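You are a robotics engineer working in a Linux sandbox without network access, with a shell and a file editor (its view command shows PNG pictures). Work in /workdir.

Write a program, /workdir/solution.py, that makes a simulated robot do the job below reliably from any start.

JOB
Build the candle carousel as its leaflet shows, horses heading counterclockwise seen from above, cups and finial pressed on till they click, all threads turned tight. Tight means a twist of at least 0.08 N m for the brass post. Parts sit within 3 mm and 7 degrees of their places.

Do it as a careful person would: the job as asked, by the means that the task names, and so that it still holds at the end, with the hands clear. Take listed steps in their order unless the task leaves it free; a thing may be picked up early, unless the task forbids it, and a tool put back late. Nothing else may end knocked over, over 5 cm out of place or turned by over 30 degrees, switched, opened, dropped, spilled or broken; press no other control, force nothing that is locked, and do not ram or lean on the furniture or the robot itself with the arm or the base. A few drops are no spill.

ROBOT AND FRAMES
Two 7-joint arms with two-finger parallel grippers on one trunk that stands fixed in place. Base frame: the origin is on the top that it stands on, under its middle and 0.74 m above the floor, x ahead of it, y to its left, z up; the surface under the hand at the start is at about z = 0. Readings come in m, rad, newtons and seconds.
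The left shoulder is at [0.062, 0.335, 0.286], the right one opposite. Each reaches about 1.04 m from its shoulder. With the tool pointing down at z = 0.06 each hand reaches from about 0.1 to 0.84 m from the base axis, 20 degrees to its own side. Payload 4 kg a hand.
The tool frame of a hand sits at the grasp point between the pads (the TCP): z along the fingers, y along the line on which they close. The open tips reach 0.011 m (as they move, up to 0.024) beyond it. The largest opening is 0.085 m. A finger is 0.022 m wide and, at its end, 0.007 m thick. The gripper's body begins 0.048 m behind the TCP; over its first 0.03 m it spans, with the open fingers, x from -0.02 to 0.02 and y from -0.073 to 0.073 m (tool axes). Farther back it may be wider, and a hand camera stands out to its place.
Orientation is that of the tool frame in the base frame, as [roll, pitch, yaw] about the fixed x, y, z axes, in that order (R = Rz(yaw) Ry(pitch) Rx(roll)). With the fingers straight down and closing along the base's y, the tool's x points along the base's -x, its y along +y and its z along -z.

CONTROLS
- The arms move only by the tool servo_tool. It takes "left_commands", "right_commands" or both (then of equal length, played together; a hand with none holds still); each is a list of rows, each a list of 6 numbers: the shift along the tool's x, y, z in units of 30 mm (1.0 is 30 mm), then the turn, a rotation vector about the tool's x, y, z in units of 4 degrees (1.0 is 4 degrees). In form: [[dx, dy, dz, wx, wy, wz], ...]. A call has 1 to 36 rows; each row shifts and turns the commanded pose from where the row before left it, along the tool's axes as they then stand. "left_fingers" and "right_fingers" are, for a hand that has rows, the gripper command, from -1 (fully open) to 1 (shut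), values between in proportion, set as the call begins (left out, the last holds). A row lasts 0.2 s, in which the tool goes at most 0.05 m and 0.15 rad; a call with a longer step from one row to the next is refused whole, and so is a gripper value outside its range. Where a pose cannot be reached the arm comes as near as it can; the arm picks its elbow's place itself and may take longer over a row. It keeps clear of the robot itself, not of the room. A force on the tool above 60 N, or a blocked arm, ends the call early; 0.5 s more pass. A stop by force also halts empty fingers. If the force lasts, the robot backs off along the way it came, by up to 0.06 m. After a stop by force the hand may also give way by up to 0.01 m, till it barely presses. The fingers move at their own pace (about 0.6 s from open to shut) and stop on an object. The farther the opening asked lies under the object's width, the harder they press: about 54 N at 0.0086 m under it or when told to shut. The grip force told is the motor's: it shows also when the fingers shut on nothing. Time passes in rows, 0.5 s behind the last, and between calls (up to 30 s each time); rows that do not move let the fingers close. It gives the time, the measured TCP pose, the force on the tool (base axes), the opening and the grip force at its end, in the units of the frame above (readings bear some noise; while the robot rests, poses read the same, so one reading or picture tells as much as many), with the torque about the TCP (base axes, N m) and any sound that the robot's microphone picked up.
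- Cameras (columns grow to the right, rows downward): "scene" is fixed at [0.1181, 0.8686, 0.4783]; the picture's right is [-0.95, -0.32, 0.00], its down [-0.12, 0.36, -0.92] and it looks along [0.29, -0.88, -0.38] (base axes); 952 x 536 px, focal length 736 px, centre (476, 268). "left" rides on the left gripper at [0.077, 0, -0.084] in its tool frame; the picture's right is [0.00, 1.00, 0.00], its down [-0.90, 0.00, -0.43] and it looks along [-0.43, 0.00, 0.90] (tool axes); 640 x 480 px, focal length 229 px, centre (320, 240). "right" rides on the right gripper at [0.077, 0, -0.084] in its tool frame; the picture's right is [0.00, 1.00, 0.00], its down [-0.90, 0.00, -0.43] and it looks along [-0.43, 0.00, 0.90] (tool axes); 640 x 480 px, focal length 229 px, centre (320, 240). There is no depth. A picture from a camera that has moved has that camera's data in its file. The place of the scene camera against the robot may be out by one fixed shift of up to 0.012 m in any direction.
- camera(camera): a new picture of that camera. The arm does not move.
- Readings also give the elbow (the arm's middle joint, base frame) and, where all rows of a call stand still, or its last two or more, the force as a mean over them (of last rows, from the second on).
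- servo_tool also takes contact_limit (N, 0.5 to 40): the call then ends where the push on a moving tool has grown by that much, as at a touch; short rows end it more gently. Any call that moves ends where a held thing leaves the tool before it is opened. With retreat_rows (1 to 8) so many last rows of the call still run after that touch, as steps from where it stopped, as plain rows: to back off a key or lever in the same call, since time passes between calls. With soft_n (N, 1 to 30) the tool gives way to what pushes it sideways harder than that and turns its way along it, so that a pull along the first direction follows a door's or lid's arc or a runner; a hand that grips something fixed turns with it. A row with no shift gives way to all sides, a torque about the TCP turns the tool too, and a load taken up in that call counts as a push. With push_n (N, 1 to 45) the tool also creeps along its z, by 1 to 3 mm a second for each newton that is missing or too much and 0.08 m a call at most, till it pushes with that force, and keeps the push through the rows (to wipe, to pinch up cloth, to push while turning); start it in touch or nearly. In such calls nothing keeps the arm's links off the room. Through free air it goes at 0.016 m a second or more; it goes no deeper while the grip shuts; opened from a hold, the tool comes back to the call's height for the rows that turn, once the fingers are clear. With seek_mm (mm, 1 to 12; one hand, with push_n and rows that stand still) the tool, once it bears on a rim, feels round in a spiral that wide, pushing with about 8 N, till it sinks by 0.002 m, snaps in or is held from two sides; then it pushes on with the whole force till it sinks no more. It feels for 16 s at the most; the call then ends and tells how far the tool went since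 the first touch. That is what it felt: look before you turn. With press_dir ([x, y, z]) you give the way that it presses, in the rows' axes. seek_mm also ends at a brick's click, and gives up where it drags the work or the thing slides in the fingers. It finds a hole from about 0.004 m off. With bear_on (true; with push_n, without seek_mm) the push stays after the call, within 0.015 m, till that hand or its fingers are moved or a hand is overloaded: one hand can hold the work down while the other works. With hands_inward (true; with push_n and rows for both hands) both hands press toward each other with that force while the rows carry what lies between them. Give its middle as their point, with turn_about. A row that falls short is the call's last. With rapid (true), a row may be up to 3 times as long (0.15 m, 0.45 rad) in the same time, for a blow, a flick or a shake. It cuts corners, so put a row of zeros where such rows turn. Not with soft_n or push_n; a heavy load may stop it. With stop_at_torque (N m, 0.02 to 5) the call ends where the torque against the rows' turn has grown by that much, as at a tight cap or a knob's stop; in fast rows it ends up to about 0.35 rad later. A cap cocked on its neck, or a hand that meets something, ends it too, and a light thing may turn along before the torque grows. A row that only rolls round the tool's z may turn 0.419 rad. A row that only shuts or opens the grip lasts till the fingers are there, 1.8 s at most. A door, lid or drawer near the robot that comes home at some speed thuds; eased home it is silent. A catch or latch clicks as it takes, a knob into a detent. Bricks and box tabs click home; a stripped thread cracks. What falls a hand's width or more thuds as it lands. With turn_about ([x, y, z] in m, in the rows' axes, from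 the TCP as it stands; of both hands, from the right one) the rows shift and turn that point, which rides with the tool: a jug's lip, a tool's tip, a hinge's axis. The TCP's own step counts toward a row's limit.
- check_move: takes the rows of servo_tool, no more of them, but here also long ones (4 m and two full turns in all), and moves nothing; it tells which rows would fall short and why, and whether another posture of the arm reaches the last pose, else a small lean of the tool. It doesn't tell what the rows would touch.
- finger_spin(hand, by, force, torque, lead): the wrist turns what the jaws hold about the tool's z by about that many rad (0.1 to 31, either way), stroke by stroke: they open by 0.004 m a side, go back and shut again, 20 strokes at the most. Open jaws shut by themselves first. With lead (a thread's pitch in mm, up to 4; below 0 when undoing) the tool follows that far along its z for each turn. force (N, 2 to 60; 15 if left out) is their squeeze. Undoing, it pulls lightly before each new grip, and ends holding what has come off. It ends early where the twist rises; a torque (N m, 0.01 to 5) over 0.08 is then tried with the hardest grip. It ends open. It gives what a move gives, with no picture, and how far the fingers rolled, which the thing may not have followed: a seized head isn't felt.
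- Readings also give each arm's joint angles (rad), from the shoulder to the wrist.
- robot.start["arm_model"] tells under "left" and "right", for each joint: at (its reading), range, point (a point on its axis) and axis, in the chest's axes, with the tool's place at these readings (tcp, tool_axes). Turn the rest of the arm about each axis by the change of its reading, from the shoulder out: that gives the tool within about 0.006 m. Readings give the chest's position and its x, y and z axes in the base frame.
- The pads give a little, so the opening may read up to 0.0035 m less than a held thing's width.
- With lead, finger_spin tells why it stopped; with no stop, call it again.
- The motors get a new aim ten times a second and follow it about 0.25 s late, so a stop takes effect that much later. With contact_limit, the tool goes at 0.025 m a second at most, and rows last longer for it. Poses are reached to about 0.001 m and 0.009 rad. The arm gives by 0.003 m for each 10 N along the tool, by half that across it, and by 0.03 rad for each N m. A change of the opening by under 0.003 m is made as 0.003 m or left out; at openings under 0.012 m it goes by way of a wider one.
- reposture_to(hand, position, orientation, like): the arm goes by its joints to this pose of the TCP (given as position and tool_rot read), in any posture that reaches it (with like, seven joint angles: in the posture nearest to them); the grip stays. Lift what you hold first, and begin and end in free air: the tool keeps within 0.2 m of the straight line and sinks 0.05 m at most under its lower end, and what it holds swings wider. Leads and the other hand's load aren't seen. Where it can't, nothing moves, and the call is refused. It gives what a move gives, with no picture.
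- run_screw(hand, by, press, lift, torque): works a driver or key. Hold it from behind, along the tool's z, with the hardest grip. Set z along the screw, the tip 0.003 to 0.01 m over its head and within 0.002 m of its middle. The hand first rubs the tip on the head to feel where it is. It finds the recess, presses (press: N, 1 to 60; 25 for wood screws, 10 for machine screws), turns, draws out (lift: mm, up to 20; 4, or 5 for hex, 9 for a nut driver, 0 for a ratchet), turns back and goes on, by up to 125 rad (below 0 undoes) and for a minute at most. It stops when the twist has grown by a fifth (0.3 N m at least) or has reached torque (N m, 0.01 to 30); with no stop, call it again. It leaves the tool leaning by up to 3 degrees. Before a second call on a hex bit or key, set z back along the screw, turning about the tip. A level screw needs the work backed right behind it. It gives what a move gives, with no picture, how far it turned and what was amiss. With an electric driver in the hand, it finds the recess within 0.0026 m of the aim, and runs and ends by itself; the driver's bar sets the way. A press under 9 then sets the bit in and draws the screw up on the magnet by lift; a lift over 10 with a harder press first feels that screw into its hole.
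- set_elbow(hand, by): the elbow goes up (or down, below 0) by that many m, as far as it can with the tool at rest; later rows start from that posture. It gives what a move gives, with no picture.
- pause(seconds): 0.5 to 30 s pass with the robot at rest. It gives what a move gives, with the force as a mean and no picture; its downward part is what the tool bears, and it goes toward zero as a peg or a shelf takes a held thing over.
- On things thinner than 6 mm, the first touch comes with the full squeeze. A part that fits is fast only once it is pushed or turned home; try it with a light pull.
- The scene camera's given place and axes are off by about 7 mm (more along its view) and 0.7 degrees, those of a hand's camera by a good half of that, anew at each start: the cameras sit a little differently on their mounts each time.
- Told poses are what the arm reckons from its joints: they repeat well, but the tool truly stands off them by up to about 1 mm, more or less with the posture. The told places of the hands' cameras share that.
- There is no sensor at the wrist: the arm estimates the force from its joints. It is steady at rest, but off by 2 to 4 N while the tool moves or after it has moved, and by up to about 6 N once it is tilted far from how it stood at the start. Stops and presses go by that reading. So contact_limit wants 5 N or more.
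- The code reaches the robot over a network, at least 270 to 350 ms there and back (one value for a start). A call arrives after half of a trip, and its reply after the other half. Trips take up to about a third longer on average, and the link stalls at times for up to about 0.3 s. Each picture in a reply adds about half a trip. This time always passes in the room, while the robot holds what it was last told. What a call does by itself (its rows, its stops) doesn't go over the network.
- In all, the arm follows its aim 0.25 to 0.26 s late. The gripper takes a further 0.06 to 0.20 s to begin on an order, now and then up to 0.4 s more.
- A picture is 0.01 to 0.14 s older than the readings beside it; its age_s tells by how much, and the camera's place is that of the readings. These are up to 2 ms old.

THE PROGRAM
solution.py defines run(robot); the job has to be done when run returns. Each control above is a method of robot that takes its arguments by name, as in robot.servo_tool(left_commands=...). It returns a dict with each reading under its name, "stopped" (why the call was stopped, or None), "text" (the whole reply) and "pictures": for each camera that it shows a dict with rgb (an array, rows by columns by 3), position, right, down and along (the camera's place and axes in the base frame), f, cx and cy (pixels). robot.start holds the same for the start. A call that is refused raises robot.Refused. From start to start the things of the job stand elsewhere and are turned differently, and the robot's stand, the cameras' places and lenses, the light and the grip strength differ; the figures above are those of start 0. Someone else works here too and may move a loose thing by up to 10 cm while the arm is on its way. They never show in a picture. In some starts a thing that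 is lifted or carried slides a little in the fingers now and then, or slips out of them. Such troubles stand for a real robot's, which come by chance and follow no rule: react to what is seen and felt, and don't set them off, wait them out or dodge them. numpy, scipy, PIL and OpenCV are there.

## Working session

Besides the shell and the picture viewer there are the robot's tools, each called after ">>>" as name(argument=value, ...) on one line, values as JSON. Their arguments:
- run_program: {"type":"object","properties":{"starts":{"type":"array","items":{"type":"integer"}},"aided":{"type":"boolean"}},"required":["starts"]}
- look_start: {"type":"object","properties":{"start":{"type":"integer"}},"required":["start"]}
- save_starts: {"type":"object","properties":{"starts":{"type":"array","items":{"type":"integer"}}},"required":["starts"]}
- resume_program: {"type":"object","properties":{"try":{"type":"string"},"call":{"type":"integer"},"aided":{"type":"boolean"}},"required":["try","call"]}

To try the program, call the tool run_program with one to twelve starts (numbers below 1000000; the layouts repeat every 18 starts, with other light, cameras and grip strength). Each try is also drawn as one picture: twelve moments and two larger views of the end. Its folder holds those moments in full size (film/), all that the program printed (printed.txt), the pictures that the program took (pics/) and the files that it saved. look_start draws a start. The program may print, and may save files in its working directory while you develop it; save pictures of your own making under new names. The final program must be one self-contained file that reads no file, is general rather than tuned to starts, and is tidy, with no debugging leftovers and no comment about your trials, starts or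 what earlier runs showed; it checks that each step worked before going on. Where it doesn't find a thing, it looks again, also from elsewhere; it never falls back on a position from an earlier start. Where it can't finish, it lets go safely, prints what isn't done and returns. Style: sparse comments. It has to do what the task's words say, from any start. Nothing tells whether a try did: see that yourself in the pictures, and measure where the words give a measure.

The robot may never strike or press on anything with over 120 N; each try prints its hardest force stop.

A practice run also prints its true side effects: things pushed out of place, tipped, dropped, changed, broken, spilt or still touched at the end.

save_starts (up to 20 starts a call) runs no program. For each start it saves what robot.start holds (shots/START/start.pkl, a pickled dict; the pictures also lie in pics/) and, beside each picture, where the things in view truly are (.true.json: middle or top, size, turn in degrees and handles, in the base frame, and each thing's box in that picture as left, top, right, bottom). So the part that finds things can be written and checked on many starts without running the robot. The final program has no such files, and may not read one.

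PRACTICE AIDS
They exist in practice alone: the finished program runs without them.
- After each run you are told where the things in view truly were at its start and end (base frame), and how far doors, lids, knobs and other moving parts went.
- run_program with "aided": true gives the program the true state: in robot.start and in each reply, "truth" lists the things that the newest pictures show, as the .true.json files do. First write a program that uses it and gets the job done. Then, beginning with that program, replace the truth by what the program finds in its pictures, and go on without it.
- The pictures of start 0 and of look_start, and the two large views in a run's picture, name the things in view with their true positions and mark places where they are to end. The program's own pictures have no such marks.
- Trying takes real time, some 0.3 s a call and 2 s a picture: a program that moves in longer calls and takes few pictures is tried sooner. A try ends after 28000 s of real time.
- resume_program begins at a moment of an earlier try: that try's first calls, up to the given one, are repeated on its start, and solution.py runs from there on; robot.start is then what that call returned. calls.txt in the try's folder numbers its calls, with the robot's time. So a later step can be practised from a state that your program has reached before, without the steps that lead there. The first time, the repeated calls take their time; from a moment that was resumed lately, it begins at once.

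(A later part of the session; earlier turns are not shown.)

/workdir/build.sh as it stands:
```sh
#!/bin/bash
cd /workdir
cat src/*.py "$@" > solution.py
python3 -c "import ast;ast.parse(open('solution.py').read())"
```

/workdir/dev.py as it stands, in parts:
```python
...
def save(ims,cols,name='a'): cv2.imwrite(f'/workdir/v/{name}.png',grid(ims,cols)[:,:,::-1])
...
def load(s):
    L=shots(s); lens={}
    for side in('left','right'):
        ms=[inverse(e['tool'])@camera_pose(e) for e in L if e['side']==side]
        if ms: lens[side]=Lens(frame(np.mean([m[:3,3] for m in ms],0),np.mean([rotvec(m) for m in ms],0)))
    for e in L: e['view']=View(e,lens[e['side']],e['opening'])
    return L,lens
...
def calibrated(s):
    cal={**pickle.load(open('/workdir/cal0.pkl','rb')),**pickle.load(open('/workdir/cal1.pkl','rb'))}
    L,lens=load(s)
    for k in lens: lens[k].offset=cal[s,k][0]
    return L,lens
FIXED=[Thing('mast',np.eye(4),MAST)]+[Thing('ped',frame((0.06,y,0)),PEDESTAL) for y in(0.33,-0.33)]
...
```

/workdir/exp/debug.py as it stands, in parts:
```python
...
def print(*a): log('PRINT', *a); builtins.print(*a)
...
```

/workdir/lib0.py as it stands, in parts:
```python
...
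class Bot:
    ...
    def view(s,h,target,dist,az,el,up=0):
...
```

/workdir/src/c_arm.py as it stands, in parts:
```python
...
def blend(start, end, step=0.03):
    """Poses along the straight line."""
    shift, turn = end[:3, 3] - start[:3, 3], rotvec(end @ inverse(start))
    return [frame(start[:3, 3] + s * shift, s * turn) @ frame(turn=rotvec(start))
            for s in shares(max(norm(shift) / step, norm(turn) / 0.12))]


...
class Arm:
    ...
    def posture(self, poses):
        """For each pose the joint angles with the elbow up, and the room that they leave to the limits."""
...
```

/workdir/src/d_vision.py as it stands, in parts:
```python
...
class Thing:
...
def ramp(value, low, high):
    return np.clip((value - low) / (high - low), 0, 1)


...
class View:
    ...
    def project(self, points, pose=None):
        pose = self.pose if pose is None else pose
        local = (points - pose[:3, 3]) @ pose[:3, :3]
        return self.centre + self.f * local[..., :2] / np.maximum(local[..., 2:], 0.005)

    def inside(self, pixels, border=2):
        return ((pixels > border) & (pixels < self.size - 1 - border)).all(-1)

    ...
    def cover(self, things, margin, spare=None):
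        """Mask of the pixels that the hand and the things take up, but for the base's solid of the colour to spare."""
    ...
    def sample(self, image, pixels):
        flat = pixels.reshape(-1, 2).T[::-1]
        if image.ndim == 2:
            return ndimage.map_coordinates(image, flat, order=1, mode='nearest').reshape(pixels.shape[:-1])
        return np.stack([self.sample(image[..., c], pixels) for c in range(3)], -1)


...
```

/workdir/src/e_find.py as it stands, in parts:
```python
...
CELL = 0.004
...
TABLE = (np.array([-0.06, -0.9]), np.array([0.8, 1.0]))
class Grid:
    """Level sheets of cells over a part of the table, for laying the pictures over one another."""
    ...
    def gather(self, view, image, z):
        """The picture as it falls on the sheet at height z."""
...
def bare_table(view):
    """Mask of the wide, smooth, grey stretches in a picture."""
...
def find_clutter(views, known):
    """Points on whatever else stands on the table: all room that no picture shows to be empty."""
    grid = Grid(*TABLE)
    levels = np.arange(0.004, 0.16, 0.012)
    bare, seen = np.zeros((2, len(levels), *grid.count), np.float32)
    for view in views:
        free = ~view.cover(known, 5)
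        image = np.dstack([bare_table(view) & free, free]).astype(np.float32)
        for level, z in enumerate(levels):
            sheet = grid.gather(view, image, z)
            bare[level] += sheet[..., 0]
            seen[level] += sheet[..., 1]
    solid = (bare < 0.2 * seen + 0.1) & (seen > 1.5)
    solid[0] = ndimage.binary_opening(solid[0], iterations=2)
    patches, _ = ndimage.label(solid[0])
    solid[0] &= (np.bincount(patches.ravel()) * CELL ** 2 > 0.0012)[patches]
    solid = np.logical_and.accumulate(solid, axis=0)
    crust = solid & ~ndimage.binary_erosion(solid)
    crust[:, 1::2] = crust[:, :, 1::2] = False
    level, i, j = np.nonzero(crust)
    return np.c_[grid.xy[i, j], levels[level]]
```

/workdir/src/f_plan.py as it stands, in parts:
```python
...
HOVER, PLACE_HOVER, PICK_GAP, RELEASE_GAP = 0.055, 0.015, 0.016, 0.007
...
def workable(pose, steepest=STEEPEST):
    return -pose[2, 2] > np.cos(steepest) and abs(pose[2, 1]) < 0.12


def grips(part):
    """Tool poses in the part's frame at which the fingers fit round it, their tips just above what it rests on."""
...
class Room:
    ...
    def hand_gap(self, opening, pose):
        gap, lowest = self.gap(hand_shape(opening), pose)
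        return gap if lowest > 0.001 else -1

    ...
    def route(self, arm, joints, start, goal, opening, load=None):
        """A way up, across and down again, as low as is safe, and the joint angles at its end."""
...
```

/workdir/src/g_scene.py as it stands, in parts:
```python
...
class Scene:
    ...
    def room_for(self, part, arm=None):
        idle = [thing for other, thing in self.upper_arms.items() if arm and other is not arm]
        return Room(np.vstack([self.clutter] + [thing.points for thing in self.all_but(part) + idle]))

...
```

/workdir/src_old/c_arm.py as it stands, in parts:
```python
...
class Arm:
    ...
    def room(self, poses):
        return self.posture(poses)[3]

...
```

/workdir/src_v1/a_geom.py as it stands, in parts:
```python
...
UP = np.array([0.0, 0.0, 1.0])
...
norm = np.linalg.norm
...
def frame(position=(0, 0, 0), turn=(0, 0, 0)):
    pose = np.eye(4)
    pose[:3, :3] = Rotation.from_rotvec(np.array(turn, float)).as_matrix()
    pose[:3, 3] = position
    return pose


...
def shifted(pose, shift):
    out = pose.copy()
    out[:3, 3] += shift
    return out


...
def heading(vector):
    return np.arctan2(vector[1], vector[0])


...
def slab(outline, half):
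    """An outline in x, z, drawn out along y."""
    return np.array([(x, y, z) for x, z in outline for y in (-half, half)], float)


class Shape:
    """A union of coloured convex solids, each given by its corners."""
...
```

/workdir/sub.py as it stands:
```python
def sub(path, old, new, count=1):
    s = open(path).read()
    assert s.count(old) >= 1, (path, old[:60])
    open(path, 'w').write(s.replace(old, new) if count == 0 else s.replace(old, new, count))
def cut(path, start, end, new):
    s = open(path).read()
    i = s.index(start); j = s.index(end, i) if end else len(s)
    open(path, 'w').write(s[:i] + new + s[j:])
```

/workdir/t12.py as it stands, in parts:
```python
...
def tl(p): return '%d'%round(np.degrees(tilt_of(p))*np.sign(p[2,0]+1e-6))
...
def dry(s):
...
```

```bash
cd /workdir; cat > t13.py <<'E'
from t12 import *
b=dry(9)
h=[t for t in b.things if t.kind=='horse' and t.pose[0,3]<0.1][0]
C=b.clutter; k=norm(C[:,:2]-h.pose[:2,3],axis=1)<0.15
b.things=[t for t in b.things if t.kind not in('cup','post','turntable') and (t is h or t.kind!='horse')]
a=b.arms[1]
for cl in (C,C[~k]):
    b.clutter=cl; room=b.room_for(h,a)
    for g in grips(h):
        pose=h.pose@g.pose
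        if workable(pose) and room.hand_gap(g.width+PICK_GAP,pose)>0.0025 and a.posture(pose)[1][0]>0:
            print('w',g.width,'tilt',tl(pose),'yaw %.0f'%np.degrees(heading(pose[:3,0])))
            for slant in (0,.6,-.6):
                hov=HOVER*(UP+slant*np.cross(pose[:3,1],UP)); ab=shifted(pose,hov)
                print('  ',slant,np.round([room.hand_gap(g.width+PICK_GAP,p)*1000 for p in blend(pose,ab,.015)],0), 'up',np.round([room.hand_gap(g.width+PICK_GAP,shifted(ab,UP*z))*1000 for z in np.arange(0,.25,.04)],0),'back',np.round([room.hand_gap(g.width+PICK_GAP,ab@frame((0,0,-z)))*1000 for z in np.arange(0,.2,.04)],0), room.route(a,a.joints,a.pose,ab,g.width+PICK_GAP)[1] is not None)
E
python3 t13.py; python3 - <<'E'
import pickle
T=pickle.load(open('/workdir/truth.pkl','rb'))
print([(t['name'],t['centre'],t['yaw']) for t in T[9] if t['centre'][0]<0.2])
E
ls shots/9 shots/9/pics 2>/dev/null; ls runs/008_start9
```

```text
w 0.012 tilt 30 yaw -67
   0 [ 0.  0. -2. -1.] up [-1. 13. 21. 22. 22. 21. 21.] back [ -1.   9.  -2.  -9. -16.] False
   0.6 [ 5. 10.  9.  9.  2.] up [2. 3. 1. 5. 3. 1. 2.] back [  2.  -7. -10. -20. -22.] False
   -0.6 [-4. -8. -6. -5. -1.] up [-1. 14. 30. 30. 30. 30. 30.] back [-1.  6. 17.  6. -5.] False
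w 0.012 tilt -30 yaw 113
   0 [ 0.  0. -2. -1.] up [-1. 13. 21. 22. 22. 21. 21.] back [ -1.   9.  -2.  -9. -16.] False
   0.6 [-4. -8. -6. -5. -1.] up [-1. 14. 30. 30. 30. 30. 30.] back [-1.  6. 17.  6. -5.] False
   -0.6 [ 5. 10.  9.  9.  2.] up [2. 3. 1. 5. 3. 1. 2.] back [  2.  -7. -10. -20. -22.] False
w 0.012 tilt 30 yaw -67
   0 [ 0.  0. -2. -1.] up [-1. 13. 21. 22. 22. 21. 21.] back [ -1.   9.  -2.  -9. -16.] False
   0.6 [ 5. 10.  9.  9.  2.] up [2. 3. 1. 5. 3. 1. 2.] back [  2.  -7. -10. -20. -22.] False
   -0.6 [-4. -8. -6. -5. -1.] up [-1. 14. 30. 30. 30. 30. 30.] back [-1.  6. 17.  6. -5.] False
w 0.012 tilt -30 yaw 113
   0 [ 0.  0. -2. -1.] up [-1. 13. 21. 22. 22. 21. 21.] back [ -1.   9.  -2.  -9. -16.] False
   0.6 [-4. -8. -6. -5. -1.] up [-1. 14. 30. 30. 30. 30. 30.] back [-1.  6. 17.  6. -5.] False
   -0.6 [ 5. 10.  9.  9.  2.] up [2. 3. 1. 5. 3. 1. 2.] back [  2.  -7. -10. -20. -22.] False
w 0.0425 tilt 60 yaw -157
   0 [19. 30. 21. 17.] up [17. 23. 30. 30. 30. 30. 30.] back [17. 30. 30. 30. 30.] True
   0.6 [13. 18. 25. 30. 30.] up [30. 30. 30. 30. 30. 30. 30.] back [30. 30. 30. 30. 30.] True
   -0.6 [20. 20. 20. 13.  0.] up [ 0.  9. 30. 30. 30. 30. 30.] back [ 0. 21. 30. 30. 30.] False
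[('carousel horse', [0.091, 0.027, 0.029], -69.0), ('short red candle', [0.126, -0.11, 0.027], 155.0), ('short red candle', [0.172, -0.475, 0.027], 41.0), ('candle cup', [0.186, -0.085, 0.013], -60.0), ('candle cup', [0.163, 0.003, 0.013], -6.0), ('candle cup', [0.077, -0.061, 0.013], 64.0)]
shots/9:
pics
start.pkl

shots/9/pics:
000_left.json
000_left.png
000_left.true.json
000_right.json
000_right.png
000_right.true.json
000_scene.json
000_scene.png
000_scene.true.json
calls.txt
film
film.png
log.txt
pics
printed.txt
shots.pkl
solution.py
```

```bash
cd /workdir; cat > t14.py <<'E'
from dev import *
ims=[]
for s,c in ((9,(.09,-.03,0)),(13,(.08,-.03,0))):
    L,lens=calibrated(s); V=[e['view'] for e in L if e['tag']=='survey']
    c=np.array(c); C=np.load(f'found/clutter{s}.npy'); C=C[(norm(C[:,:2],axis=1)<.2)&(C[:,2]<.01)]
    V=sorted(V,key=lambda v:norm(v.pose[:3,3]-c))
    n=0
    for v in V:
        p=v.project(c)
        if not v.inside(p,10): continue
        im=np.clip(v.rgb*1.3,0,255).astype(np.uint8); m=bare_table(v); im2=im.copy(); im2[m,1]=np.minimum(im2[m,1].astype(int)+50,255)
        for q in v.project(C): cv2.circle(im2,tuple(q.round().astype(int)),1,(255,0,255),-1)
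        A=np.array([[2.5,0,150-2.5*p[0]],[0,2.5,150-2.5*p[1]]]); ims.append(cv2.warpAffine(im2,A,(300,300))); n+=1
        if n==5: break
save(ims,5)
E
python3 t14.py
```

```text
(no output)
```

View /workdir/v/a.png

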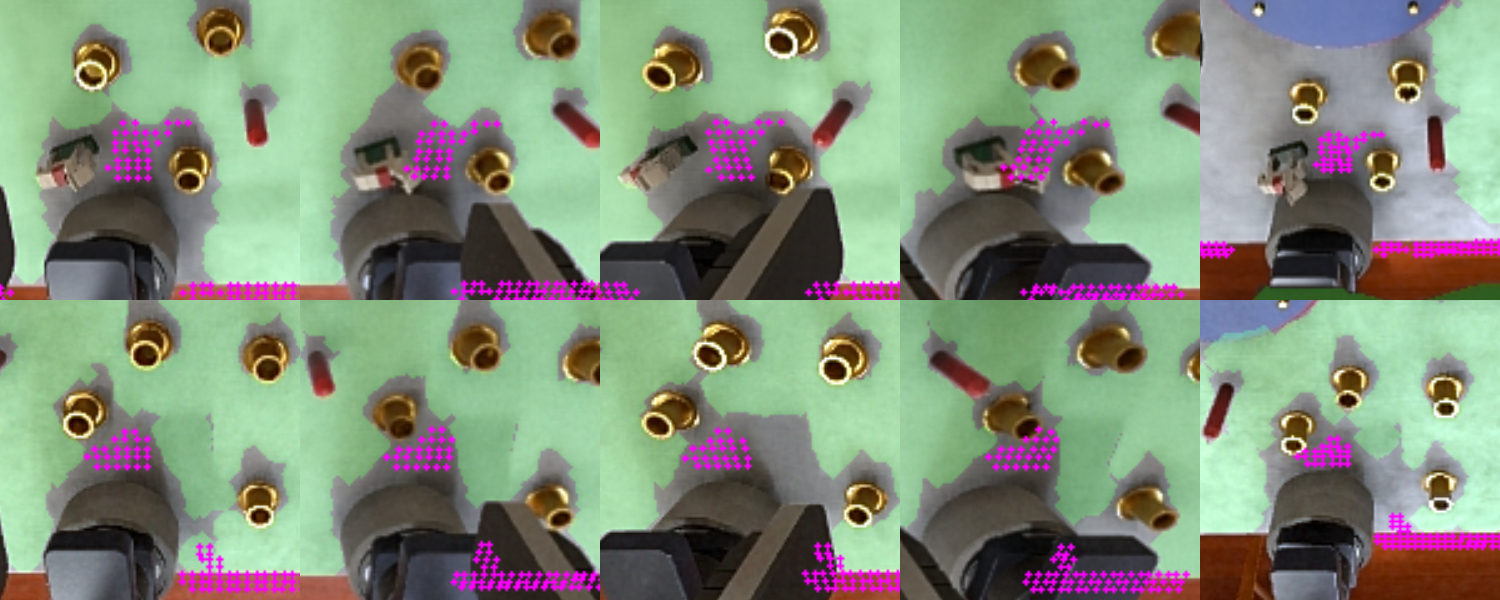

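```bash
cd /workdir; cat > t14.py <<'E'
from dev import *
def marked(view):
    light = cv2.GaussianBlur(view.maps['shade'], (0, 0), 1.0)
    return (np.hypot(cv2.Sobel(light, -1, 1, 0), cv2.Sobel(light, -1, 0, 1)) / 8 > 0.06) | (view.maps['plain'] < 0.3) | (light > 0.3) | (light < -1.1)
for s in map(int,sys.argv[1:]):
    L,lens=calibrated(s); V=[e['view'] for e in L if e['tag']=='survey']
    known=FIXED+[Thing(k,p,Shape([('paper',slab([(-3,0),(200,0),(153,270)],w*1000))]) if k=='leaflet' else None) for k,p,w in pickle.load(open(f'found/found{s}.pkl','rb'))]
    grid=Grid(*TABLE); tot=0
    for v in V:
        free=~v.cover(known,5); tot=tot+grid.gather(v,np.dstack([bare_table(v)&free,free,marked(v)&free]).astype(np.float32),.004)
    bare,seen,mk=np.moveaxis(tot,-1,0); solid=ndimage.binary_opening((bare<.2*seen+.1)&(seen>1.5),iterations=2); P,n=ndimage.label(solid)
    print(s,' '.join('(%.2f,%.2f %d %.2f)'%(*grid.xy[P==k].mean(0),(P==k).sum()*.16,mk[P==k].sum()/seen[P==k].sum()) for k in range(1,n+1) if (P==k).sum()*.16>4 and mk[P==k].sum()/seen[P==k].sum()<.6 and grid.xy[P==k][:,0].mean()<.62))
E
export OMP_NUM_THREADS=1 OPENBLAS_NUM_THREADS=1
(python3 t14.py 0 1 2 3 4 5 6 7 8 > /tmp/a.txt 2>&1 & python3 t14.py 9 10 11 12 13 14 15 16 17 > /tmp/b.txt 2>&1; wait); cat /tmp/a.txt /tmp/b.txt
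```

```text
0 (0.08,-0.01 14 0.52) (0.32,-0.50 229 0.53) (0.48,-0.43 93 0.41)
1 (0.32,-0.30 240 0.53) (0.47,-0.72 59 0.48) (0.48,-0.23 90 0.40) (0.48,-0.85 46 0.59)
2 (0.32,-0.40 217 0.50) (0.47,-0.83 64 0.52) (0.45,0.03 10 0.54) (0.48,-0.33 87 0.43)
3 (0.32,-0.40 220 0.50) (0.47,-0.83 69 0.47) (0.44,0.01 4 0.53) (0.48,-0.34 87 0.41)
4 (0.14,0.34 6 0.57) (0.34,-0.11 280 0.59) (0.47,-0.53 65 0.47) (0.49,-0.03 99 0.46)
5 (0.09,-0.03 22 0.32) (0.32,-0.60 236 0.53) (0.47,-0.54 64 0.51)
6 (0.32,-0.31 237 0.52) (0.47,-0.73 66 0.45) (0.48,-0.23 88 0.40) (0.48,-0.85 46 0.59)
7 (0.31,-0.40 225 0.49) (0.47,-0.83 63 0.48) (0.48,-0.33 82 0.42)
8 (0.32,-0.40 232 0.51) (0.33,-0.21 4 0.20) (0.47,-0.83 68 0.51) (0.48,-0.33 89 0.41) (0.45,0.02 6 0.49)
9 (0.10,-0.02 21 0.41) (0.34,-0.50 268 0.58) (0.49,-0.43 99 0.47) (0.47,-0.89 8 0.49)
10 (0.31,-0.40 227 0.50) (0.47,-0.83 67 0.52) (0.44,0.02 5 0.44) (0.48,-0.34 90 0.42)
11 (0.34,-0.50 265 0.55) (0.48,-0.43 94 0.42) (0.46,-0.89 7 0.57) (0.47,-0.09 6 0.19)
12 (0.08,-0.03 5 0.52) (0.32,-0.20 221 0.51) (0.33,-0.03 5 0.28) (0.47,-0.63 68 0.50) (0.48,-0.13 94 0.41) (0.48,-0.75 45 0.59) (0.61,-0.34 86 0.46)
13 (0.32,-0.40 243 0.52) (0.47,-0.83 66 0.51) (0.44,0.01 4 0.50) (0.49,-0.34 90 0.44)
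14 (0.32,-0.50 227 0.50) (0.48,-0.43 94 0.39)
15 (0.32,-0.50 232 0.51) (0.47,-0.43 68 0.46) (0.47,-0.89 7 0.37) (0.51,-0.60 4 0.58)
16 (0.32,-0.49 235 0.52) (0.49,-0.43 95 0.39) (0.47,-0.89 7 0.35)
17 (0.47,-0.73 66 0.48) (0.49,-0.23 91 0.42) (0.48,-0.84 47 0.59)
```

```bash
cd /workdir; cat > t14.py <<'E'
from dev import *
def bare2(view,known,lo,st):
    light = cv2.GaussianBlur(view.maps['shade'], (0, 0), 1.0)
    steep = np.hypot(cv2.Sobel(light, -1, 1, 0), cv2.Sobel(light, -1, 0, 1)) / 8 > 0.022+st*ramp(light,-.1,-.4)
    smooth = ~ndimage.binary_closing(steep, iterations=2) & (view.maps['plain'] > 0.3) & (light > lo)
    patches, _ = ndimage.label(ndimage.binary_opening(smooth, iterations=2))
    sizes = np.bincount(patches.ravel())
    return ndimage.binary_dilation((sizes > 9000)[patches] & (patches > 0), iterations=2)
for s in map(int,sys.argv[1:]):
  L,lens=calibrated(s); V=[e['view'] for e in L if e['tag']=='survey']
  known=FIXED+[Thing(k,p,Shape([('paper',slab([(-3,0),(200,0),(153,270)],w*1000))]) if k=='leaflet' else None) for k,p,w in pickle.load(open(f'found/found{s}.pkl','rb'))]
  for lo,st in ((-.45,0),(-.8,0),(-.8,.012)):
    grid=Grid(*TABLE); tot=0
    for v in V:
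        free=~v.cover(known,5); tot=tot+grid.gather(v,np.dstack([bare2(v,known,lo,st)&free,free]).astype(np.float32),.004)
    bare,seen=np.moveaxis(tot,-1,0); solid=ndimage.binary_opening((bare<.2*seen+.1)&(seen>1.5),iterations=2); P,n=ndimage.label(solid)
    print(s,lo,st,' '.join('(%.2f,%.2f %d)'%(*grid.xy[P==k].mean(0),(P==k).sum()*.16) for k in range(1,n+1) if (P==k).sum()*.16>8 and 0<grid.xy[P==k][:,0].mean()<.62))
E
export OMP_NUM_THREADS=1 OPENBLAS_NUM_THREADS=1
(python3 t14.py 0 5 4 > /tmp/a.txt 2>&1 & python3 t14.py 9 13 12  > /tmp/b.txt 2>&1; wait); cat /tmp/a.txt /tmp/b.txt
```

```text
0 -0.45 0 (0.30,0.76 3354) (0.08,-0.01 14) (0.34,-0.74 612) (0.32,-0.50 229) (0.45,-0.55 30) (0.48,-0.43 93)
0 -0.8 0 (0.30,0.76 3354) (0.08,-0.01 14) (0.34,-0.74 612) (0.32,-0.50 229) (0.45,-0.55 30) (0.48,-0.43 93)
0 -0.8 0.012 (0.30,0.76 3351) (0.08,-0.01 14) (0.34,-0.74 612) (0.32,-0.50 229) (0.45,-0.55 30) (0.48,-0.43 93)
5 -0.45 0 (0.31,0.72 4051) (0.09,-0.03 22) (0.35,-0.81 456) (0.32,-0.60 236) (0.45,-0.65 33) (0.47,-0.54 64) (0.51,-0.70 8)
5 -0.8 0 (0.31,0.72 4051) (0.09,-0.03 22) (0.35,-0.81 456) (0.32,-0.60 236) (0.45,-0.65 33) (0.47,-0.54 64) (0.51,-0.70 8)
5 -0.8 0.012 (0.31,0.72 4050) (0.09,-0.03 21) (0.35,-0.81 456) (0.32,-0.60 236) (0.45,-0.65 33) (0.47,-0.54 64) (0.51,-0.70 8)
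4 -0.45 0 (0.27,0.97 379) (0.33,-0.71 161) (0.23,-0.58 28) (0.34,-0.34 582) (0.34,-0.11 280) (0.28,-0.59 29) (0.33,-0.58 30) (0.38,-0.59 28) (0.47,-0.53 65) (0.49,-0.03 99) (0.48,-0.65 45) (0.51,-0.75 28)
4 -0.8 0 (0.27,0.97 379) (0.33,-0.71 161) (0.23,-0.58 28) (0.34,-0.34 582) (0.34,-0.11 280) (0.28,-0.59 29) (0.33,-0.58 30) (0.38,-0.59 28) (0.47,-0.53 65) (0.49,-0.03 99) (0.48,-0.65 45) (0.51,-0.75 28)
4 -0.8 0.012 (0.27,0.97 379) (0.33,-0.71 161) (0.23,-0.58 28) (0.34,-0.34 582) (0.34,-0.11 280) (0.28,-0.59 29) (0.33,-0.58 30) (0.38,-0.59 28) (0.47,-0.53 65) (0.49,-0.03 99) (0.48,-0.65 45) (0.51,-0.75 28)
9 -0.45 0 (0.31,0.77 3399) (0.10,-0.02 21) (0.34,-0.74 595) (0.34,-0.50 268) (0.49,-0.43 99) (0.47,-0.89 8)
9 -0.8 0 (0.31,0.77 3399) (0.10,-0.02 21) (0.34,-0.74 595) (0.34,-0.50 268) (0.49,-0.43 99) (0.47,-0.89 8)
9 -0.8 0.012 (0.31,0.77 3398) (0.10,-0.02 21) (0.34,-0.74 595) (0.34,-0.50 268) (0.49,-0.43 99) (0.47,-0.89 8)
13 -0.45 0 (0.30,0.81 2637) (0.08,-0.01 15) (0.23,-0.87 19) (0.34,-0.64 577) (0.32,-0.40 243) (0.31,-0.87 46) (0.38,-0.86 22) (0.45,-0.45 26) (0.47,-0.83 66) (0.49,-0.34 90)
13 -0.8 0 (0.30,0.81 2637) (0.08,-0.01 15) (0.23,-0.87 19) (0.34,-0.64 577) (0.32,-0.40 243) (0.31,-0.87 46) (0.38,-0.86 22) (0.45,-0.45 26) (0.47,-0.83 66) (0.49,-0.34 90)
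13 -0.8 0.012 (0.30,0.82 2631) (0.08,-0.01 15) (0.23,-0.87 19) (0.34,-0.64 577) (0.32,-0.40 243) (0.31,-0.87 46) (0.38,-0.86 22) (0.45,-0.45 26) (0.47,-0.83 66) (0.49,-0.34 90)
12 -0.45 0 (0.29,0.91 1123) (0.33,-0.81 169) (0.23,-0.68 30) (0.34,-0.43 580) (0.32,-0.20 221) (0.28,-0.69 26) (0.33,-0.68 31) (0.38,-0.68 29) (0.45,-0.25 30) (0.47,-0.63 68) (0.48,-0.13 94) (0.48,-0.75 45) (0.51,-0.84 31) (0.51,-0.30 8) (0.61,-0.34 86)
12 -0.8 0 (0.29,0.91 1123) (0.33,-0.81 169) (0.23,-0.68 30) (0.34,-0.43 580) (0.32,-0.20 221) (0.28,-0.69 26) (0.33,-0.68 31) (0.38,-0.68 29) (0.45,-0.25 30) (0.47,-0.63 68) (0.48,-0.13 94) (0.48,-0.75 45) (0.51,-0.84 31) (0.51,-0.30 8) (0.61,-0.34 86)
12 -0.8 0.012 (0.29,0.91 1121) (0.33,-0.81 169) (0.23,-0.68 30) (0.34,-0.43 580) (0.32,-0.20 221) (0.28,-0.69 26) (0.33,-0.68 31) (0.38,-0.68 29) (0.45,-0.25 30) (0.47,-0.63 68) (0.48,-0.13 94) (0.48,-0.75 45) (0.51,-0.84 31) (0.51,-0.30 8) (0.61,-0.34 86)
```

```bash
cd /workdir; python3 - <<'E'
from dev import *
for s,c in ((9,(.09,-.02,0)),(13,(.08,-.01,0)),(5,(.09,-.03,0))):
    L,lens=calibrated(s); V=[e['view'] for e in L if e['tag']=='survey']; c=np.array(c)
    for v in sorted(V,key=lambda v:norm(v.pose[:3,3]-c))[:5]:
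        p=v.project(c)[None]
        if v.inside(p[0],10):
            light = cv2.GaussianBlur(v.maps['shade'], (0, 0), 1.0); g=np.hypot(cv2.Sobel(light, -1, 1, 0), cv2.Sobel(light, -1, 0, 1)) / 8
            print(s,np.round(v.sample(v.rgb,p)),np.round([v.sample(m,p)[0] for m in (v.maps['plain'],light,g)],3))
E
```

```text
9 [[74. 70. 67.]] [1.    0.403 0.035]
9 [[71. 68. 65.]] [1.    0.43  0.044]
9 [[74. 71. 68.]] [1.    0.399 0.027]
9 [[72. 71. 69.]] [1.    0.414 0.029]
9 [[81. 79. 78.]] [1.    0.314 0.036]
13 [[83. 81. 75.]] [1.    0.291 0.018]
13 [[79. 75. 73.]] [1.    0.34  0.023]
13 [[79. 77. 70.]] [1.    0.324 0.02 ]
13 [[73. 71. 67.]] [1.    0.401 0.018]
13 [[82. 81. 79.]] [1.    0.287 0.034]
5 [[91. 92. 93.]] [1.    0.173 0.038]
5 [[93. 94. 97.]] [1.    0.135 0.02 ]
5 [[90. 89. 90.]] [1.    0.202 0.037]
5 [[88. 88. 91.]] [1.    0.182 0.014]
5 [[101. 101. 108.]] [1.    0.054 0.028]
```

```bash
cd /workdir; sed -i 's/st\*ramp(light,-.1,-.4)/st*ramp(light,0,.15)*(light<.7)/; s/for lo,st in .*:/for lo,st in ((-.45,0.015),(-.45,.03)):/' t14.py
export OMP_NUM_THREADS=1 OPENBLAS_NUM_THREADS=1
(python3 t14.py 0 5 4 > /tmp/a.txt 2>&1 & python3 t14.py 9 13 12  > /tmp/b.txt 2>&1; wait); cat /tmp/a.txt /tmp/b.txt
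```

```text
0 -0.45 0.015 (0.30,0.76 3353) (0.34,-0.74 547) (0.32,-0.50 193) (0.47,-0.43 44)
0 -0.45 0.03 (0.30,0.76 3353) (0.33,-0.74 526) (0.26,-0.49 19) (0.36,-0.50 56) (0.46,-0.43 36)
5 -0.45 0.015 (0.31,0.72 4049) (0.34,-0.81 407) (0.32,-0.60 195) (0.47,-0.53 40)
5 -0.45 0.03 (0.30,0.72 3996) (0.34,-0.81 391) (0.26,-0.57 17) (0.37,-0.59 45) (0.46,-0.52 19)
4 -0.45 0.015 (0.27,0.97 379) (0.23,-0.71 36) (0.23,-0.58 22) (0.34,-0.33 531) (0.32,-0.10 176) (0.28,-0.59 21) (0.32,-0.71 34) (0.33,-0.58 16) (0.41,-0.73 32) (0.46,-0.52 40) (0.47,-0.03 42) (0.47,-0.64 25) (0.50,-0.75 21)
4 -0.45 0.03 (0.27,0.97 379) (0.23,-0.71 26) (0.23,-0.58 20) (0.33,-0.33 510) (0.26,-0.09 19) (0.28,-0.59 14) (0.32,-0.71 21) (0.37,-0.10 49) (0.41,-0.73 26) (0.45,-0.52 22) (0.47,-0.03 32) (0.46,-0.64 16) (0.50,-0.75 18)
9 -0.45 0.015 (0.31,0.77 3398) (0.32,-0.50 190) (0.34,-0.74 547) (0.47,-0.43 44)
9 -0.45 0.03 (0.31,0.77 3398) (0.34,-0.74 527) (0.26,-0.49 20) (0.36,-0.50 51) (0.46,-0.43 38)
13 -0.45 0.015 (0.30,0.81 2636) (0.23,-0.87 15) (0.34,-0.64 532) (0.32,-0.40 188) (0.28,-0.87 14) (0.33,-0.87 16) (0.38,-0.87 14) (0.47,-0.83 51) (0.47,-0.34 52)
13 -0.45 0.03 (0.30,0.81 2635) (0.23,-0.87 12) (0.34,-0.64 518) (0.32,-0.40 175) (0.28,-0.87 9) (0.33,-0.87 12) (0.38,-0.87 11) (0.46,-0.82 34) (0.47,-0.32 30)
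12 -0.45 0.015 (0.29,0.91 1123) (0.28,-0.81 91) (0.23,-0.68 23) (0.34,-0.43 536) (0.32,-0.20 194) (0.28,-0.69 22) (0.33,-0.68 19) (0.38,-0.68 20) (0.41,-0.83 32) (0.47,-0.63 52) (0.46,-0.13 42) (0.47,-0.74 33) (0.50,-0.85 25) (0.57,-0.35 19)
12 -0.45 0.03 (0.29,0.91 1123) (0.23,-0.81 32) (0.23,-0.68 20) (0.34,-0.43 515) (0.34,-0.19 79) (0.28,-0.69 13) (0.32,-0.81 31) (0.41,-0.83 27) (0.46,-0.62 31) (0.46,-0.13 36) (0.46,-0.74 21) (0.50,-0.85 23) (0.57,-0.35 15)
```

```bash
cd /workdir
python3 - <<'E'
from sub import *
sub('src/e_find.py', "    solid[0] &= (np.bincount(patches.ravel()) * CELL ** 2 > 0.0012)[patches]\n",
"""    in_masts_shadow = norm(grid.xy, axis=2) < 0.15
    solid[0] &= (np.bincount(patches.ravel()) * CELL ** 2)[patches] > np.where(in_masts_shadow, 0.003, 0.0012)
""")
sub('src/e_find.py', "    light = cv2.GaussianBlur(view.maps['shade'], (0, 0), 1.0)\n    steep = np.hypot(cv2.Sobel(light, -1, 1, 0), cv2.Sobel(light, -1, 0, 1)) / 8 > 0.022\n    smooth = ~ndimage.binary_closing(steep, iterations=2) & (view.maps['plain'] > 0.3) & (light > -0.45)",
"    shade = cv2.GaussianBlur(view.maps['shade'], (0, 0), 1.0)\n    steep = np.hypot(cv2.Sobel(shade, -1, 1, 0), cv2.Sobel(shade, -1, 0, 1)) / 8 > 0.022\n    smooth = ~ndimage.binary_closing(steep, iterations=2) & (view.maps['plain'] > 0.3) & (shade > -0.45)")
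E
./build.sh exp/debug.py
```

```text
(no output)
```

>>> run_program(starts=[19,22,23,27], aided=true)

```text
start 19: the program ran to its end; ended at 1344 s after 552 calls; force stops 0; side effects: none; picture: runs/020_start19/film.png
truly, at the start (base frame, m): carousel base middle [0.333, 0.17, 0.016], turned -90.0 degrees; carousel turntable middle [0.31, 0.395, 0.067], turned -77.0 degrees; carousel horse middle [0.225, 0.528, 0.029], turned -10.0 degrees; carousel horse middle [0.309, 0.603, 0.029], turned 155.0 degrees; striped canopy middle [0.459, 0.388, 0.021], turned -98.0 degrees; wooden fan middle [0.433, -0.055, 0.013], turned -80.0 degrees; short red candle middle [0.177, -0.124, 0.027], turned -155.0 degrees; short red candle middle [0.181, 0.002, 0.027], turned 85.0 degrees; short red candle middle [0.212, -0.079, 0.027], turned -65.0 degrees; short red candle middle [0.105, 0.072, 0.027], turned -65.0 degrees; brass post middle [0.426, 0.502, 0.086], turned -1.0 degrees; yellow finial middle [0.491, 0.283, 0.012], turned 38.0 degrees; candle cup middle [0.236, 0.023, 0.013], turned 121.0 degrees; candle cup middle [0.102, -0.078, 0.013], turned -82.0 degrees; candle cup middle [0.074, 0.126, 0.013], turned 52.0 degrees; candle block middle [0.296, -0.065, 0.008], turned -90.0 degrees
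truly, at the end (base frame, m): carousel base middle [0.338, 0.171, 0.016], turned -94.0 degrees; carousel turntable middle [0.338, 0.171, 0.103], turned -155.0 degrees; carousel horse middle [0.227, 0.602, 0.02], turned -167.0 degrees; carousel horse middle [0.322, 0.206, 0.069], turned -154.0 degrees; carousel horse middle [0.378, 0.167, 0.069], turned 85.0 degrees; striped canopy middle [0.459, 0.388, 0.021], turned -98.0 degrees; wooden fan middle [0.433, -0.055, 0.013], turned -80.0 degrees; short red candle middle [0.177, -0.124, 0.027], turned -155.0 degrees; short red candle middle [0.181, 0.002, 0.027], turned 85.0 degrees; short red candle middle [0.212, -0.079, 0.027], turned -65.0 degrees; short red candle middle [0.105, 0.072, 0.027], turned -65.0 degrees; brass post middle [0.338, 0.171, 0.108], turned -149.0 degrees; yellow finial middle [0.491, 0.283, 0.012], turned 38.0 degrees; candle cup middle [0.393, 0.108, 0.035], turned -112.0 degrees; candle cup middle [0.283, 0.234, 0.035], turned -87.0 degrees; candle cup middle [0.401, 0.226, 0.035], turned 79.0 degrees
Trouble: the horse slipped out
Trouble: the horse slipped out
Trouble: a horse is missing
Trouble: a horse is missing
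Trouble: a horse is missing
Trouble: a horse is missing
Trouble: a horse is missing
Not done: horse, candle, canopy, fan, finial

start 22: the program ran to its end; ended at 994 s after 337 calls; force stops 0; side effects: none; picture: runs/020_start22/film.png
truly, at the start (base frame, m): carousel base middle [0.333, 0.37, 0.016], turned -90.0 degrees; carousel turntable middle [0.151, 0.568, 0.067], turned -57.0 degrees; carousel horse middle [0.344, 0.795, 0.029], turned 157.0 degrees; carousel horse middle [0.645, 0.704, 0.029], turned -170.0 degrees; carousel horse middle [0.279, 0.709, 0.029], turned 25.0 degrees; striped canopy middle [0.483, 0.55, 0.021], turned -90.0 degrees; wooden fan middle [0.433, 0.145, 0.013], turned -80.0 degrees; short red candle middle [0.117, 0.407, 0.027], turned 5.0 degrees; short red candle middle [0.152, 0.314, 0.027], turned 46.0 degrees; short red candle middle [0.222, 0.223, 0.027], turned 81.0 degrees; short red candle middle [0.246, 0.036, 0.027], turned -174.0 degrees; brass post middle [0.504, 0.67, 0.086], turned 5.0 degrees; yellow finial middle [0.426, 0.65, 0.012], turned 33.0 degrees; candle cup middle [0.135, 0.181, 0.013], turned 21.0 degrees; candle cup middle [0.217, 0.094, 0.013], turned 129.0 degrees; candle cup middle [0.158, 0.26, 0.013], turned 173.0 degrees
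truly, at the end (base frame, m): carousel base middle [0.339, 0.376, 0.016], turned -100.0 degrees; carousel turntable middle [0.339, 0.376, 0.103], turned 128.0 degrees; carousel horse middle [0.303, 0.39, 0.069], turned -110.0 degrees; carousel horse middle [0.345, 0.337, 0.069], turned 7.0 degrees; carousel horse middle [0.421, 0.629, 0.007], turned -103.0 degrees; striped canopy middle [0.483, 0.55, 0.021], turned -90.0 degrees; wooden fan middle [0.433, 0.145, 0.013], turned -80.0 degrees; short red candle middle [0.117, 0.407, 0.027], turned 5.0 degrees; short red candle middle [0.152, 0.314, 0.027], turned 46.0 degrees; short red candle middle [0.222, 0.223, 0.027], turned 81.0 degrees; short red candle middle [0.246, 0.036, 0.027], turned -174.0 degrees; brass post middle [0.339, 0.376, 0.108], turned -118.0 degrees; yellow finial middle [0.455, 0.66, 0.012], turned -58.0 degrees; candle cup middle [0.27, 0.327, 0.035], turned 81.0 degrees; candle cup middle [0.408, 0.424, 0.035], turned -59.0 degrees; candle cup middle [0.387, 0.307, 0.035], turned 128.0 degrees
Trouble: the cup is not in the fingers
Trouble: the horse slipped out
Trouble: there is no way to get a horse to its place
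Trouble: there is no way to get a horse to its place
Trouble: there is no way to get a horse to its place
Trouble: there is no way to get a horse to its place
Trouble: there is no way to get a horse to its place
Trouble: there is no way to get a horse to its place
Not done: horse, candle, canopy, fan, finial

start 23: the program ran to its end; ended at 1389 s after 507 calls; force stops 0; side effects: none; picture: runs/020_start23/film.png
truly, at the start (base frame, m): carousel base middle [0.335, -0.142, 0.016], turned -89.0 degrees; carousel turntable middle [0.24, 0.066, 0.067], turned -92.0 degrees; carousel horse middle [0.104, 0.21, 0.029], turned -150.0 degrees; carousel horse middle [0.369, 0.287, 0.029], turned 93.0 degrees; carousel horse middle [0.525, 0.234, 0.029], turned -67.0 degrees; striped canopy middle [0.483, 0.05, 0.021], turned -90.0 degrees; wooden fan middle [0.447, -0.349, 0.013], turned -90.0 degrees; short red candle middle [0.183, -0.063, 0.027], turned 134.0 degrees; short red candle middle [0.187, -0.536, 0.027], turned 112.0 degrees; short red candle middle [0.204, -0.447, 0.027], turned -75.0 degrees; short red candle middle [0.36, -0.488, 0.027], turned 99.0 degrees; brass post middle [0.446, 0.207, 0.086], turned 7.0 degrees; yellow finial middle [0.351, 0.079, 0.012], turned 156.0 degrees; candle cup middle [0.17, -0.316, 0.013], turned 92.0 degrees; candle cup middle [0.136, -0.245, 0.013], turned -91.0 degrees; candle cup middle [0.155, -0.188, 0.013], turned 31.0 degrees
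truly, at the end (base frame, m): carousel base middle [0.334, -0.142, 0.016], turned -88.0 degrees; carousel turntable middle [0.335, -0.142, 0.103], turned -7.0 degrees; carousel horse middle [0.33, -0.181, 0.069], turned -7.0 degrees; carousel horse middle [0.371, -0.127, 0.069], turned 113.0 degrees; carousel horse middle [0.303, -0.119, 0.069], turned -127.0 degrees; striped canopy middle [0.334, -0.143, 0.127], turned 169.0 degrees; wooden fan middle [0.335, -0.142, 0.161], turned -172.0 degrees; short red candle middle [0.273, -0.085, 0.061], turned 60.0 degrees; short red candle middle [0.392, -0.081, 0.061], turned -142.0 degrees; short red candle middle [0.276, -0.203, 0.061], turned 17.0 degrees; short red candle middle [0.395, -0.199, 0.061], turned -50.0 degrees; brass post middle [0.334, -0.142, 0.108], turned -166.0 degrees; yellow finial middle [0.36, 0.081, 0.02], turned 42.0 degrees; candle cup middle [0.273, -0.084, 0.035], turned 42.0 degrees; candle cup middle [0.395, -0.2, 0.035], turned -42.0 degrees; candle cup middle [0.276, -0.203, 0.035], turned 76.0 degrees
Trouble: the post slipped out
Trouble: the base is not where it was
Trouble: the base is not where it was
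Trouble: the base is not where it was
Trouble: the base is not where it was
Trouble: the base is not where it was
Trouble: the base is not where it was
Not done: finial

start 27: the program ran to its end; ended at 1149 s after 428 calls; force stops 0; side effects: none; picture: runs/020_start27/film.png
truly, at the start (base frame, m): carousel base middle [0.333, -0.03, 0.016], turned -90.0 degrees; carousel turntable middle [0.264, 0.389, 0.067], turned 151.0 degrees; carousel horse middle [0.337, 0.247, 0.029], turned -58.0 degrees; carousel horse middle [0.21, 0.168, 0.029], turned 103.0 degrees; carousel horse middle [0.091, 0.027, 0.029], turned -69.0 degrees; striped canopy middle [0.447, 0.163, 0.021], turned -88.0 degrees; wooden fan middle [0.419, -0.261, 0.013], turned 2.0 degrees; short red candle middle [0.242, 0.112, 0.027], turned -98.0 degrees; short red candle middle [0.209, -0.354, 0.027], turned -114.0 degrees; short red candle middle [0.126, -0.11, 0.027], turned 155.0 degrees; short red candle middle [0.172, -0.475, 0.027], turned 41.0 degrees; brass post middle [0.406, 0.348, 0.086], turned -28.0 degrees; yellow finial middle [0.499, -0.05, 0.012], turned 157.0 degrees; candle cup middle [0.186, -0.085, 0.013], turned -60.0 degrees; candle cup middle [0.163, 0.003, 0.013], turned -6.0 degrees; candle cup middle [0.077, -0.061, 0.013], turned 64.0 degrees
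truly, at the end (base frame, m): carousel base middle [0.332, -0.029, 0.016], turned -94.0 degrees; carousel turntable middle [0.332, -0.029, 0.103], turned 56.0 degrees; carousel horse middle [0.365, -0.05, 0.069], turned 57.0 degrees; carousel horse middle [0.297, -0.046, 0.069], turned -64.0 degrees; striped canopy middle [0.331, -0.029, 0.127], turned 45.0 degrees; wooden fan middle [0.332, -0.029, 0.161], turned -124.0 degrees; short red candle middle [0.277, 0.034, 0.061], turned -102.0 degrees; short red candle middle [0.269, -0.084, 0.061], turned -28.0 degrees; short red candle middle [0.395, 0.026, 0.061], turned 60.0 degrees; short red candle middle [0.387, -0.092, 0.061], turned -157.0 degrees; yellow finial middle [0.332, -0.029, 0.205], turned 158.0 degrees; candle cup middle [0.395, 0.026, 0.035], turned -5.0 degrees; candle cup middle [0.276, 0.034, 0.035], turned 119.0 degrees; candle cup middle [0.268, -0.084, 0.035], turned -119.0 degrees; candle cup middle [0.387, -0.092, 0.035], turned -79.0 degrees; steel tower middle [0.443, -0.545, 0.066], turned -90.0 degrees
The carousel is built.
```

```bash
cd /workdir; ls runs | tail -5
```

```text
019_start2
020_start19
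020_start22
020_start23
020_start27
```

```bash
cd /workdir; for s in 19 22 23 27; do tail -1 runs/020_start$s/log.txt; done; grep -n -B9 -A3 "PRINT Trouble: the .* slipped" runs/020_start*/log.txt -h | sed 's/  */ /g' | cut -c1-260
```

```text
end real 1375
end real 1112
end real 1655
end real 1279
291- #219 servo left=17 fingers=0.341 t640 [326.3 594.7 105.1] F [-1. -0. -0.] w27.7 
292- #220 camera left
293- #221 servo left=9 contact_limit=9 t643 [325.5 595.1 53. ] F [-1. -1. 2.] w27.7 
294- hover score 0.60 snug 0.63 flipped 0.54 TRUTH [309. 603. 29.] z [0.0, 0.057] yaw 155.0 tilt 0 (mine [308.2 602.9 28.5])
295- #222 servo left=2 t644 [326.5 594.7 50.3] F [-1. 0. 2.] w27.7 
296- #223 servo left=3 fingers=0.92 t646 [326.5 594.8 50.5] F [-1. 0. 2.] w12.0 
297- #224 camera left
298- in hand: d [ 0.7 -0.3 -1. ] [0. 2.2 0. ] score 0.41 TRUTH [309. 603. 29.] z [0.0, 0.057] yaw 155.0 tilt 1 (mine [308.4 603.2 28.5])
299- #225 servo left=5 t648 [325.7 594.7 105.3] F [-0. -1. -2.] w3.1 stopped in row 5 (left hand): the held thing left the tool; the comman 
300:PRINT Trouble: the horse slipped out
301- #226 servo left=3 fingers=0.92 t650 [325.8 594.7 105.2] F [-0. -1. -2.] w3.1 
302- #227 servo left=19 fingers=-1.0 t654 [324.8 524.5 229.8] F [-1. -1. -0.] w85.1 
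303- #228 camera left
--
406- hover score 0.77 snug 0.73 flipped 0.38 TRUTH [481. 640. 29.] z [0.0, 0.057] yaw 179.0 tilt 0 (mine [480.2 640.1 28.6])
407- #303 servo left=2 t820 [462.8 640.3 50.1] F [ 0. -1. 1.] w28.3 
408- #304 servo left=3 fingers=0.92 t821 [462.8 640.5 50.8] F [ 0. -1. 3.] w12.0 
409- #305 camera left
410- in hand: d [-0. 0.7 0.1] [-0. 1. -0.] score 0.44 TRUTH [481. 641. 29.] z [0.0, 0.057] yaw 179.0 tilt 1 (mine [480.2 640.2 28.6])
411- #306 servo left=5 t824 [462.4 641.1 105.3] F [-1. -2. -2.] w12.0 
412- fetched [480.7 639.9 0.1] yaw 179.6 lean 0.3 TRUTH [481. 641. 29.] z [0.0, 0.057] yaw 179.0 tilt 1 (mine [480.2 640.1 28.6])
413- place tilt 40 cam -0.6
414- #308 servo left=28 t826 [462.9 641.4 235.1] F [ 1. -2. -2.] w3.1 stopped in row 5 (left hand): the held thing left the tool; the comman {'heard': 'thud'}
415:PRINT Trouble: the horse slipped out
416- #309 servo left=3 fingers=0.92 t828 [463.1 641.4 234.9] F [ 1. -3. -2.] w3.1 
417- #310 servo left=21 fingers=-1.0 t833 [462.2 595.7 233.2] F [ 0. -0. -1.] w85.1 
418- #311 servo left=21 fingers=-1.0 t838 [453.8 572.4 230.1] F [ 0. -0. -0.] w85.1 
--
328- hover score 0.71 snug 0.63 flipped 0.54 TRUTH [279. 709. 29.] z [0.0, 0.057] yaw 25.0 tilt 0 (mine [281. 710.1 28.5])
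329- #251 servo left=2 t737 [263.6 701.7 50.7] F [1. 1. 2.] w28.4 
330- #252 servo left=3 fingers=0.92 t738 [263.6 701.7 50.7] F [0. 1. 2.] w11.9 
331- #253 camera left
332- in hand: d [ 0.7 -0.2 -0.5] [0. 1.9 0. ] score 0.34 TRUTH [279. 709. 29.] z [0.0, 0.057] yaw 25.0 tilt 0 (mine [281. 710.2 28.5])
333- #254 servo left=5 t741 [263.9 702.3 106. ] F [ 0. 0. -0.] w11.9 
334- fetched [280.6 709.9 0. ] yaw 25.5 lean 0.0 TRUTH [279. 709. 29.] z [0.0, 0.057] yaw 25.0 tilt 0 (mine [281. 710.1 28.5])
335- place tilt 30 cam -0.5
336- #256 servo left=27 t745 [331.5 606.5 235.7] F [-1. 1. 1.] w3.2 stopped in row 17 (left hand): the held thing left the tool; the comma {'heard': 'thud'}
337:PRINT Trouble: the horse slipped out
338- #257 servo left=3 fingers=0.92 t747 [331.6 606.4 235.7] F [-0. 2. 0.] w3.2 
339- #258 servo left=33 fingers=-1.0 t754 [332. 536.4 229.9] F [0. 1. 0.] w85.3 
340- #259 camera left
--
209- #166 servo left=2 t414 [443.5 207.8 141.3] F [ 2. -0. 0.] w27.7 
210- #167 servo left=1 t415 [443.9 206.7 141.5] F [ 2. -0. 0.] w27.7 
211- #168 servo left=3 fingers=0.925 t417 [443.8 206.8 141.3] F [2. 0. 0.] w12.2 
212- #169 camera left
213- in hand: d [-1.3 -0.1 1.3] [-0. -0.3 -0. ] score 0.83 TRUTH [446. 206. 86.] z [0.0, 0.172] yaw 8.0 tilt 0 (mine [443.8 206.3 86. ])
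214- #170 servo left=5 t419 [444.3 207.1 196.1] F [ 0. 2. -1.] w12.2 
215- fetched [443.8 207.1 0. ] yaw 0.0 lean 0.0 TRUTH [446. 206. 86.] z [0.0, 0.172] yaw 8.0 tilt 0 (mine [443.8 207.1 86. ])
216- place tilt 1 cam 0.0
217- #172 servo left=23 t422 [443.5 95.2 215.4] F [ 0. 1. -1.] w3.0 stopped in row 8 (left hand): the held thing left the tool; the comman 
218:PRINT Trouble: the post slipped out
219- #173 servo left=3 fingers=0.925 t423 [443.6 95.2 215.4] F [ 0. 1. -1.] w3.0 
220- #174 servo left=17 fingers=-1.0 t428 [375.5 79.7 229.9] F [ 0. -0. 0.] w85.1 
221- #175 camera left
```

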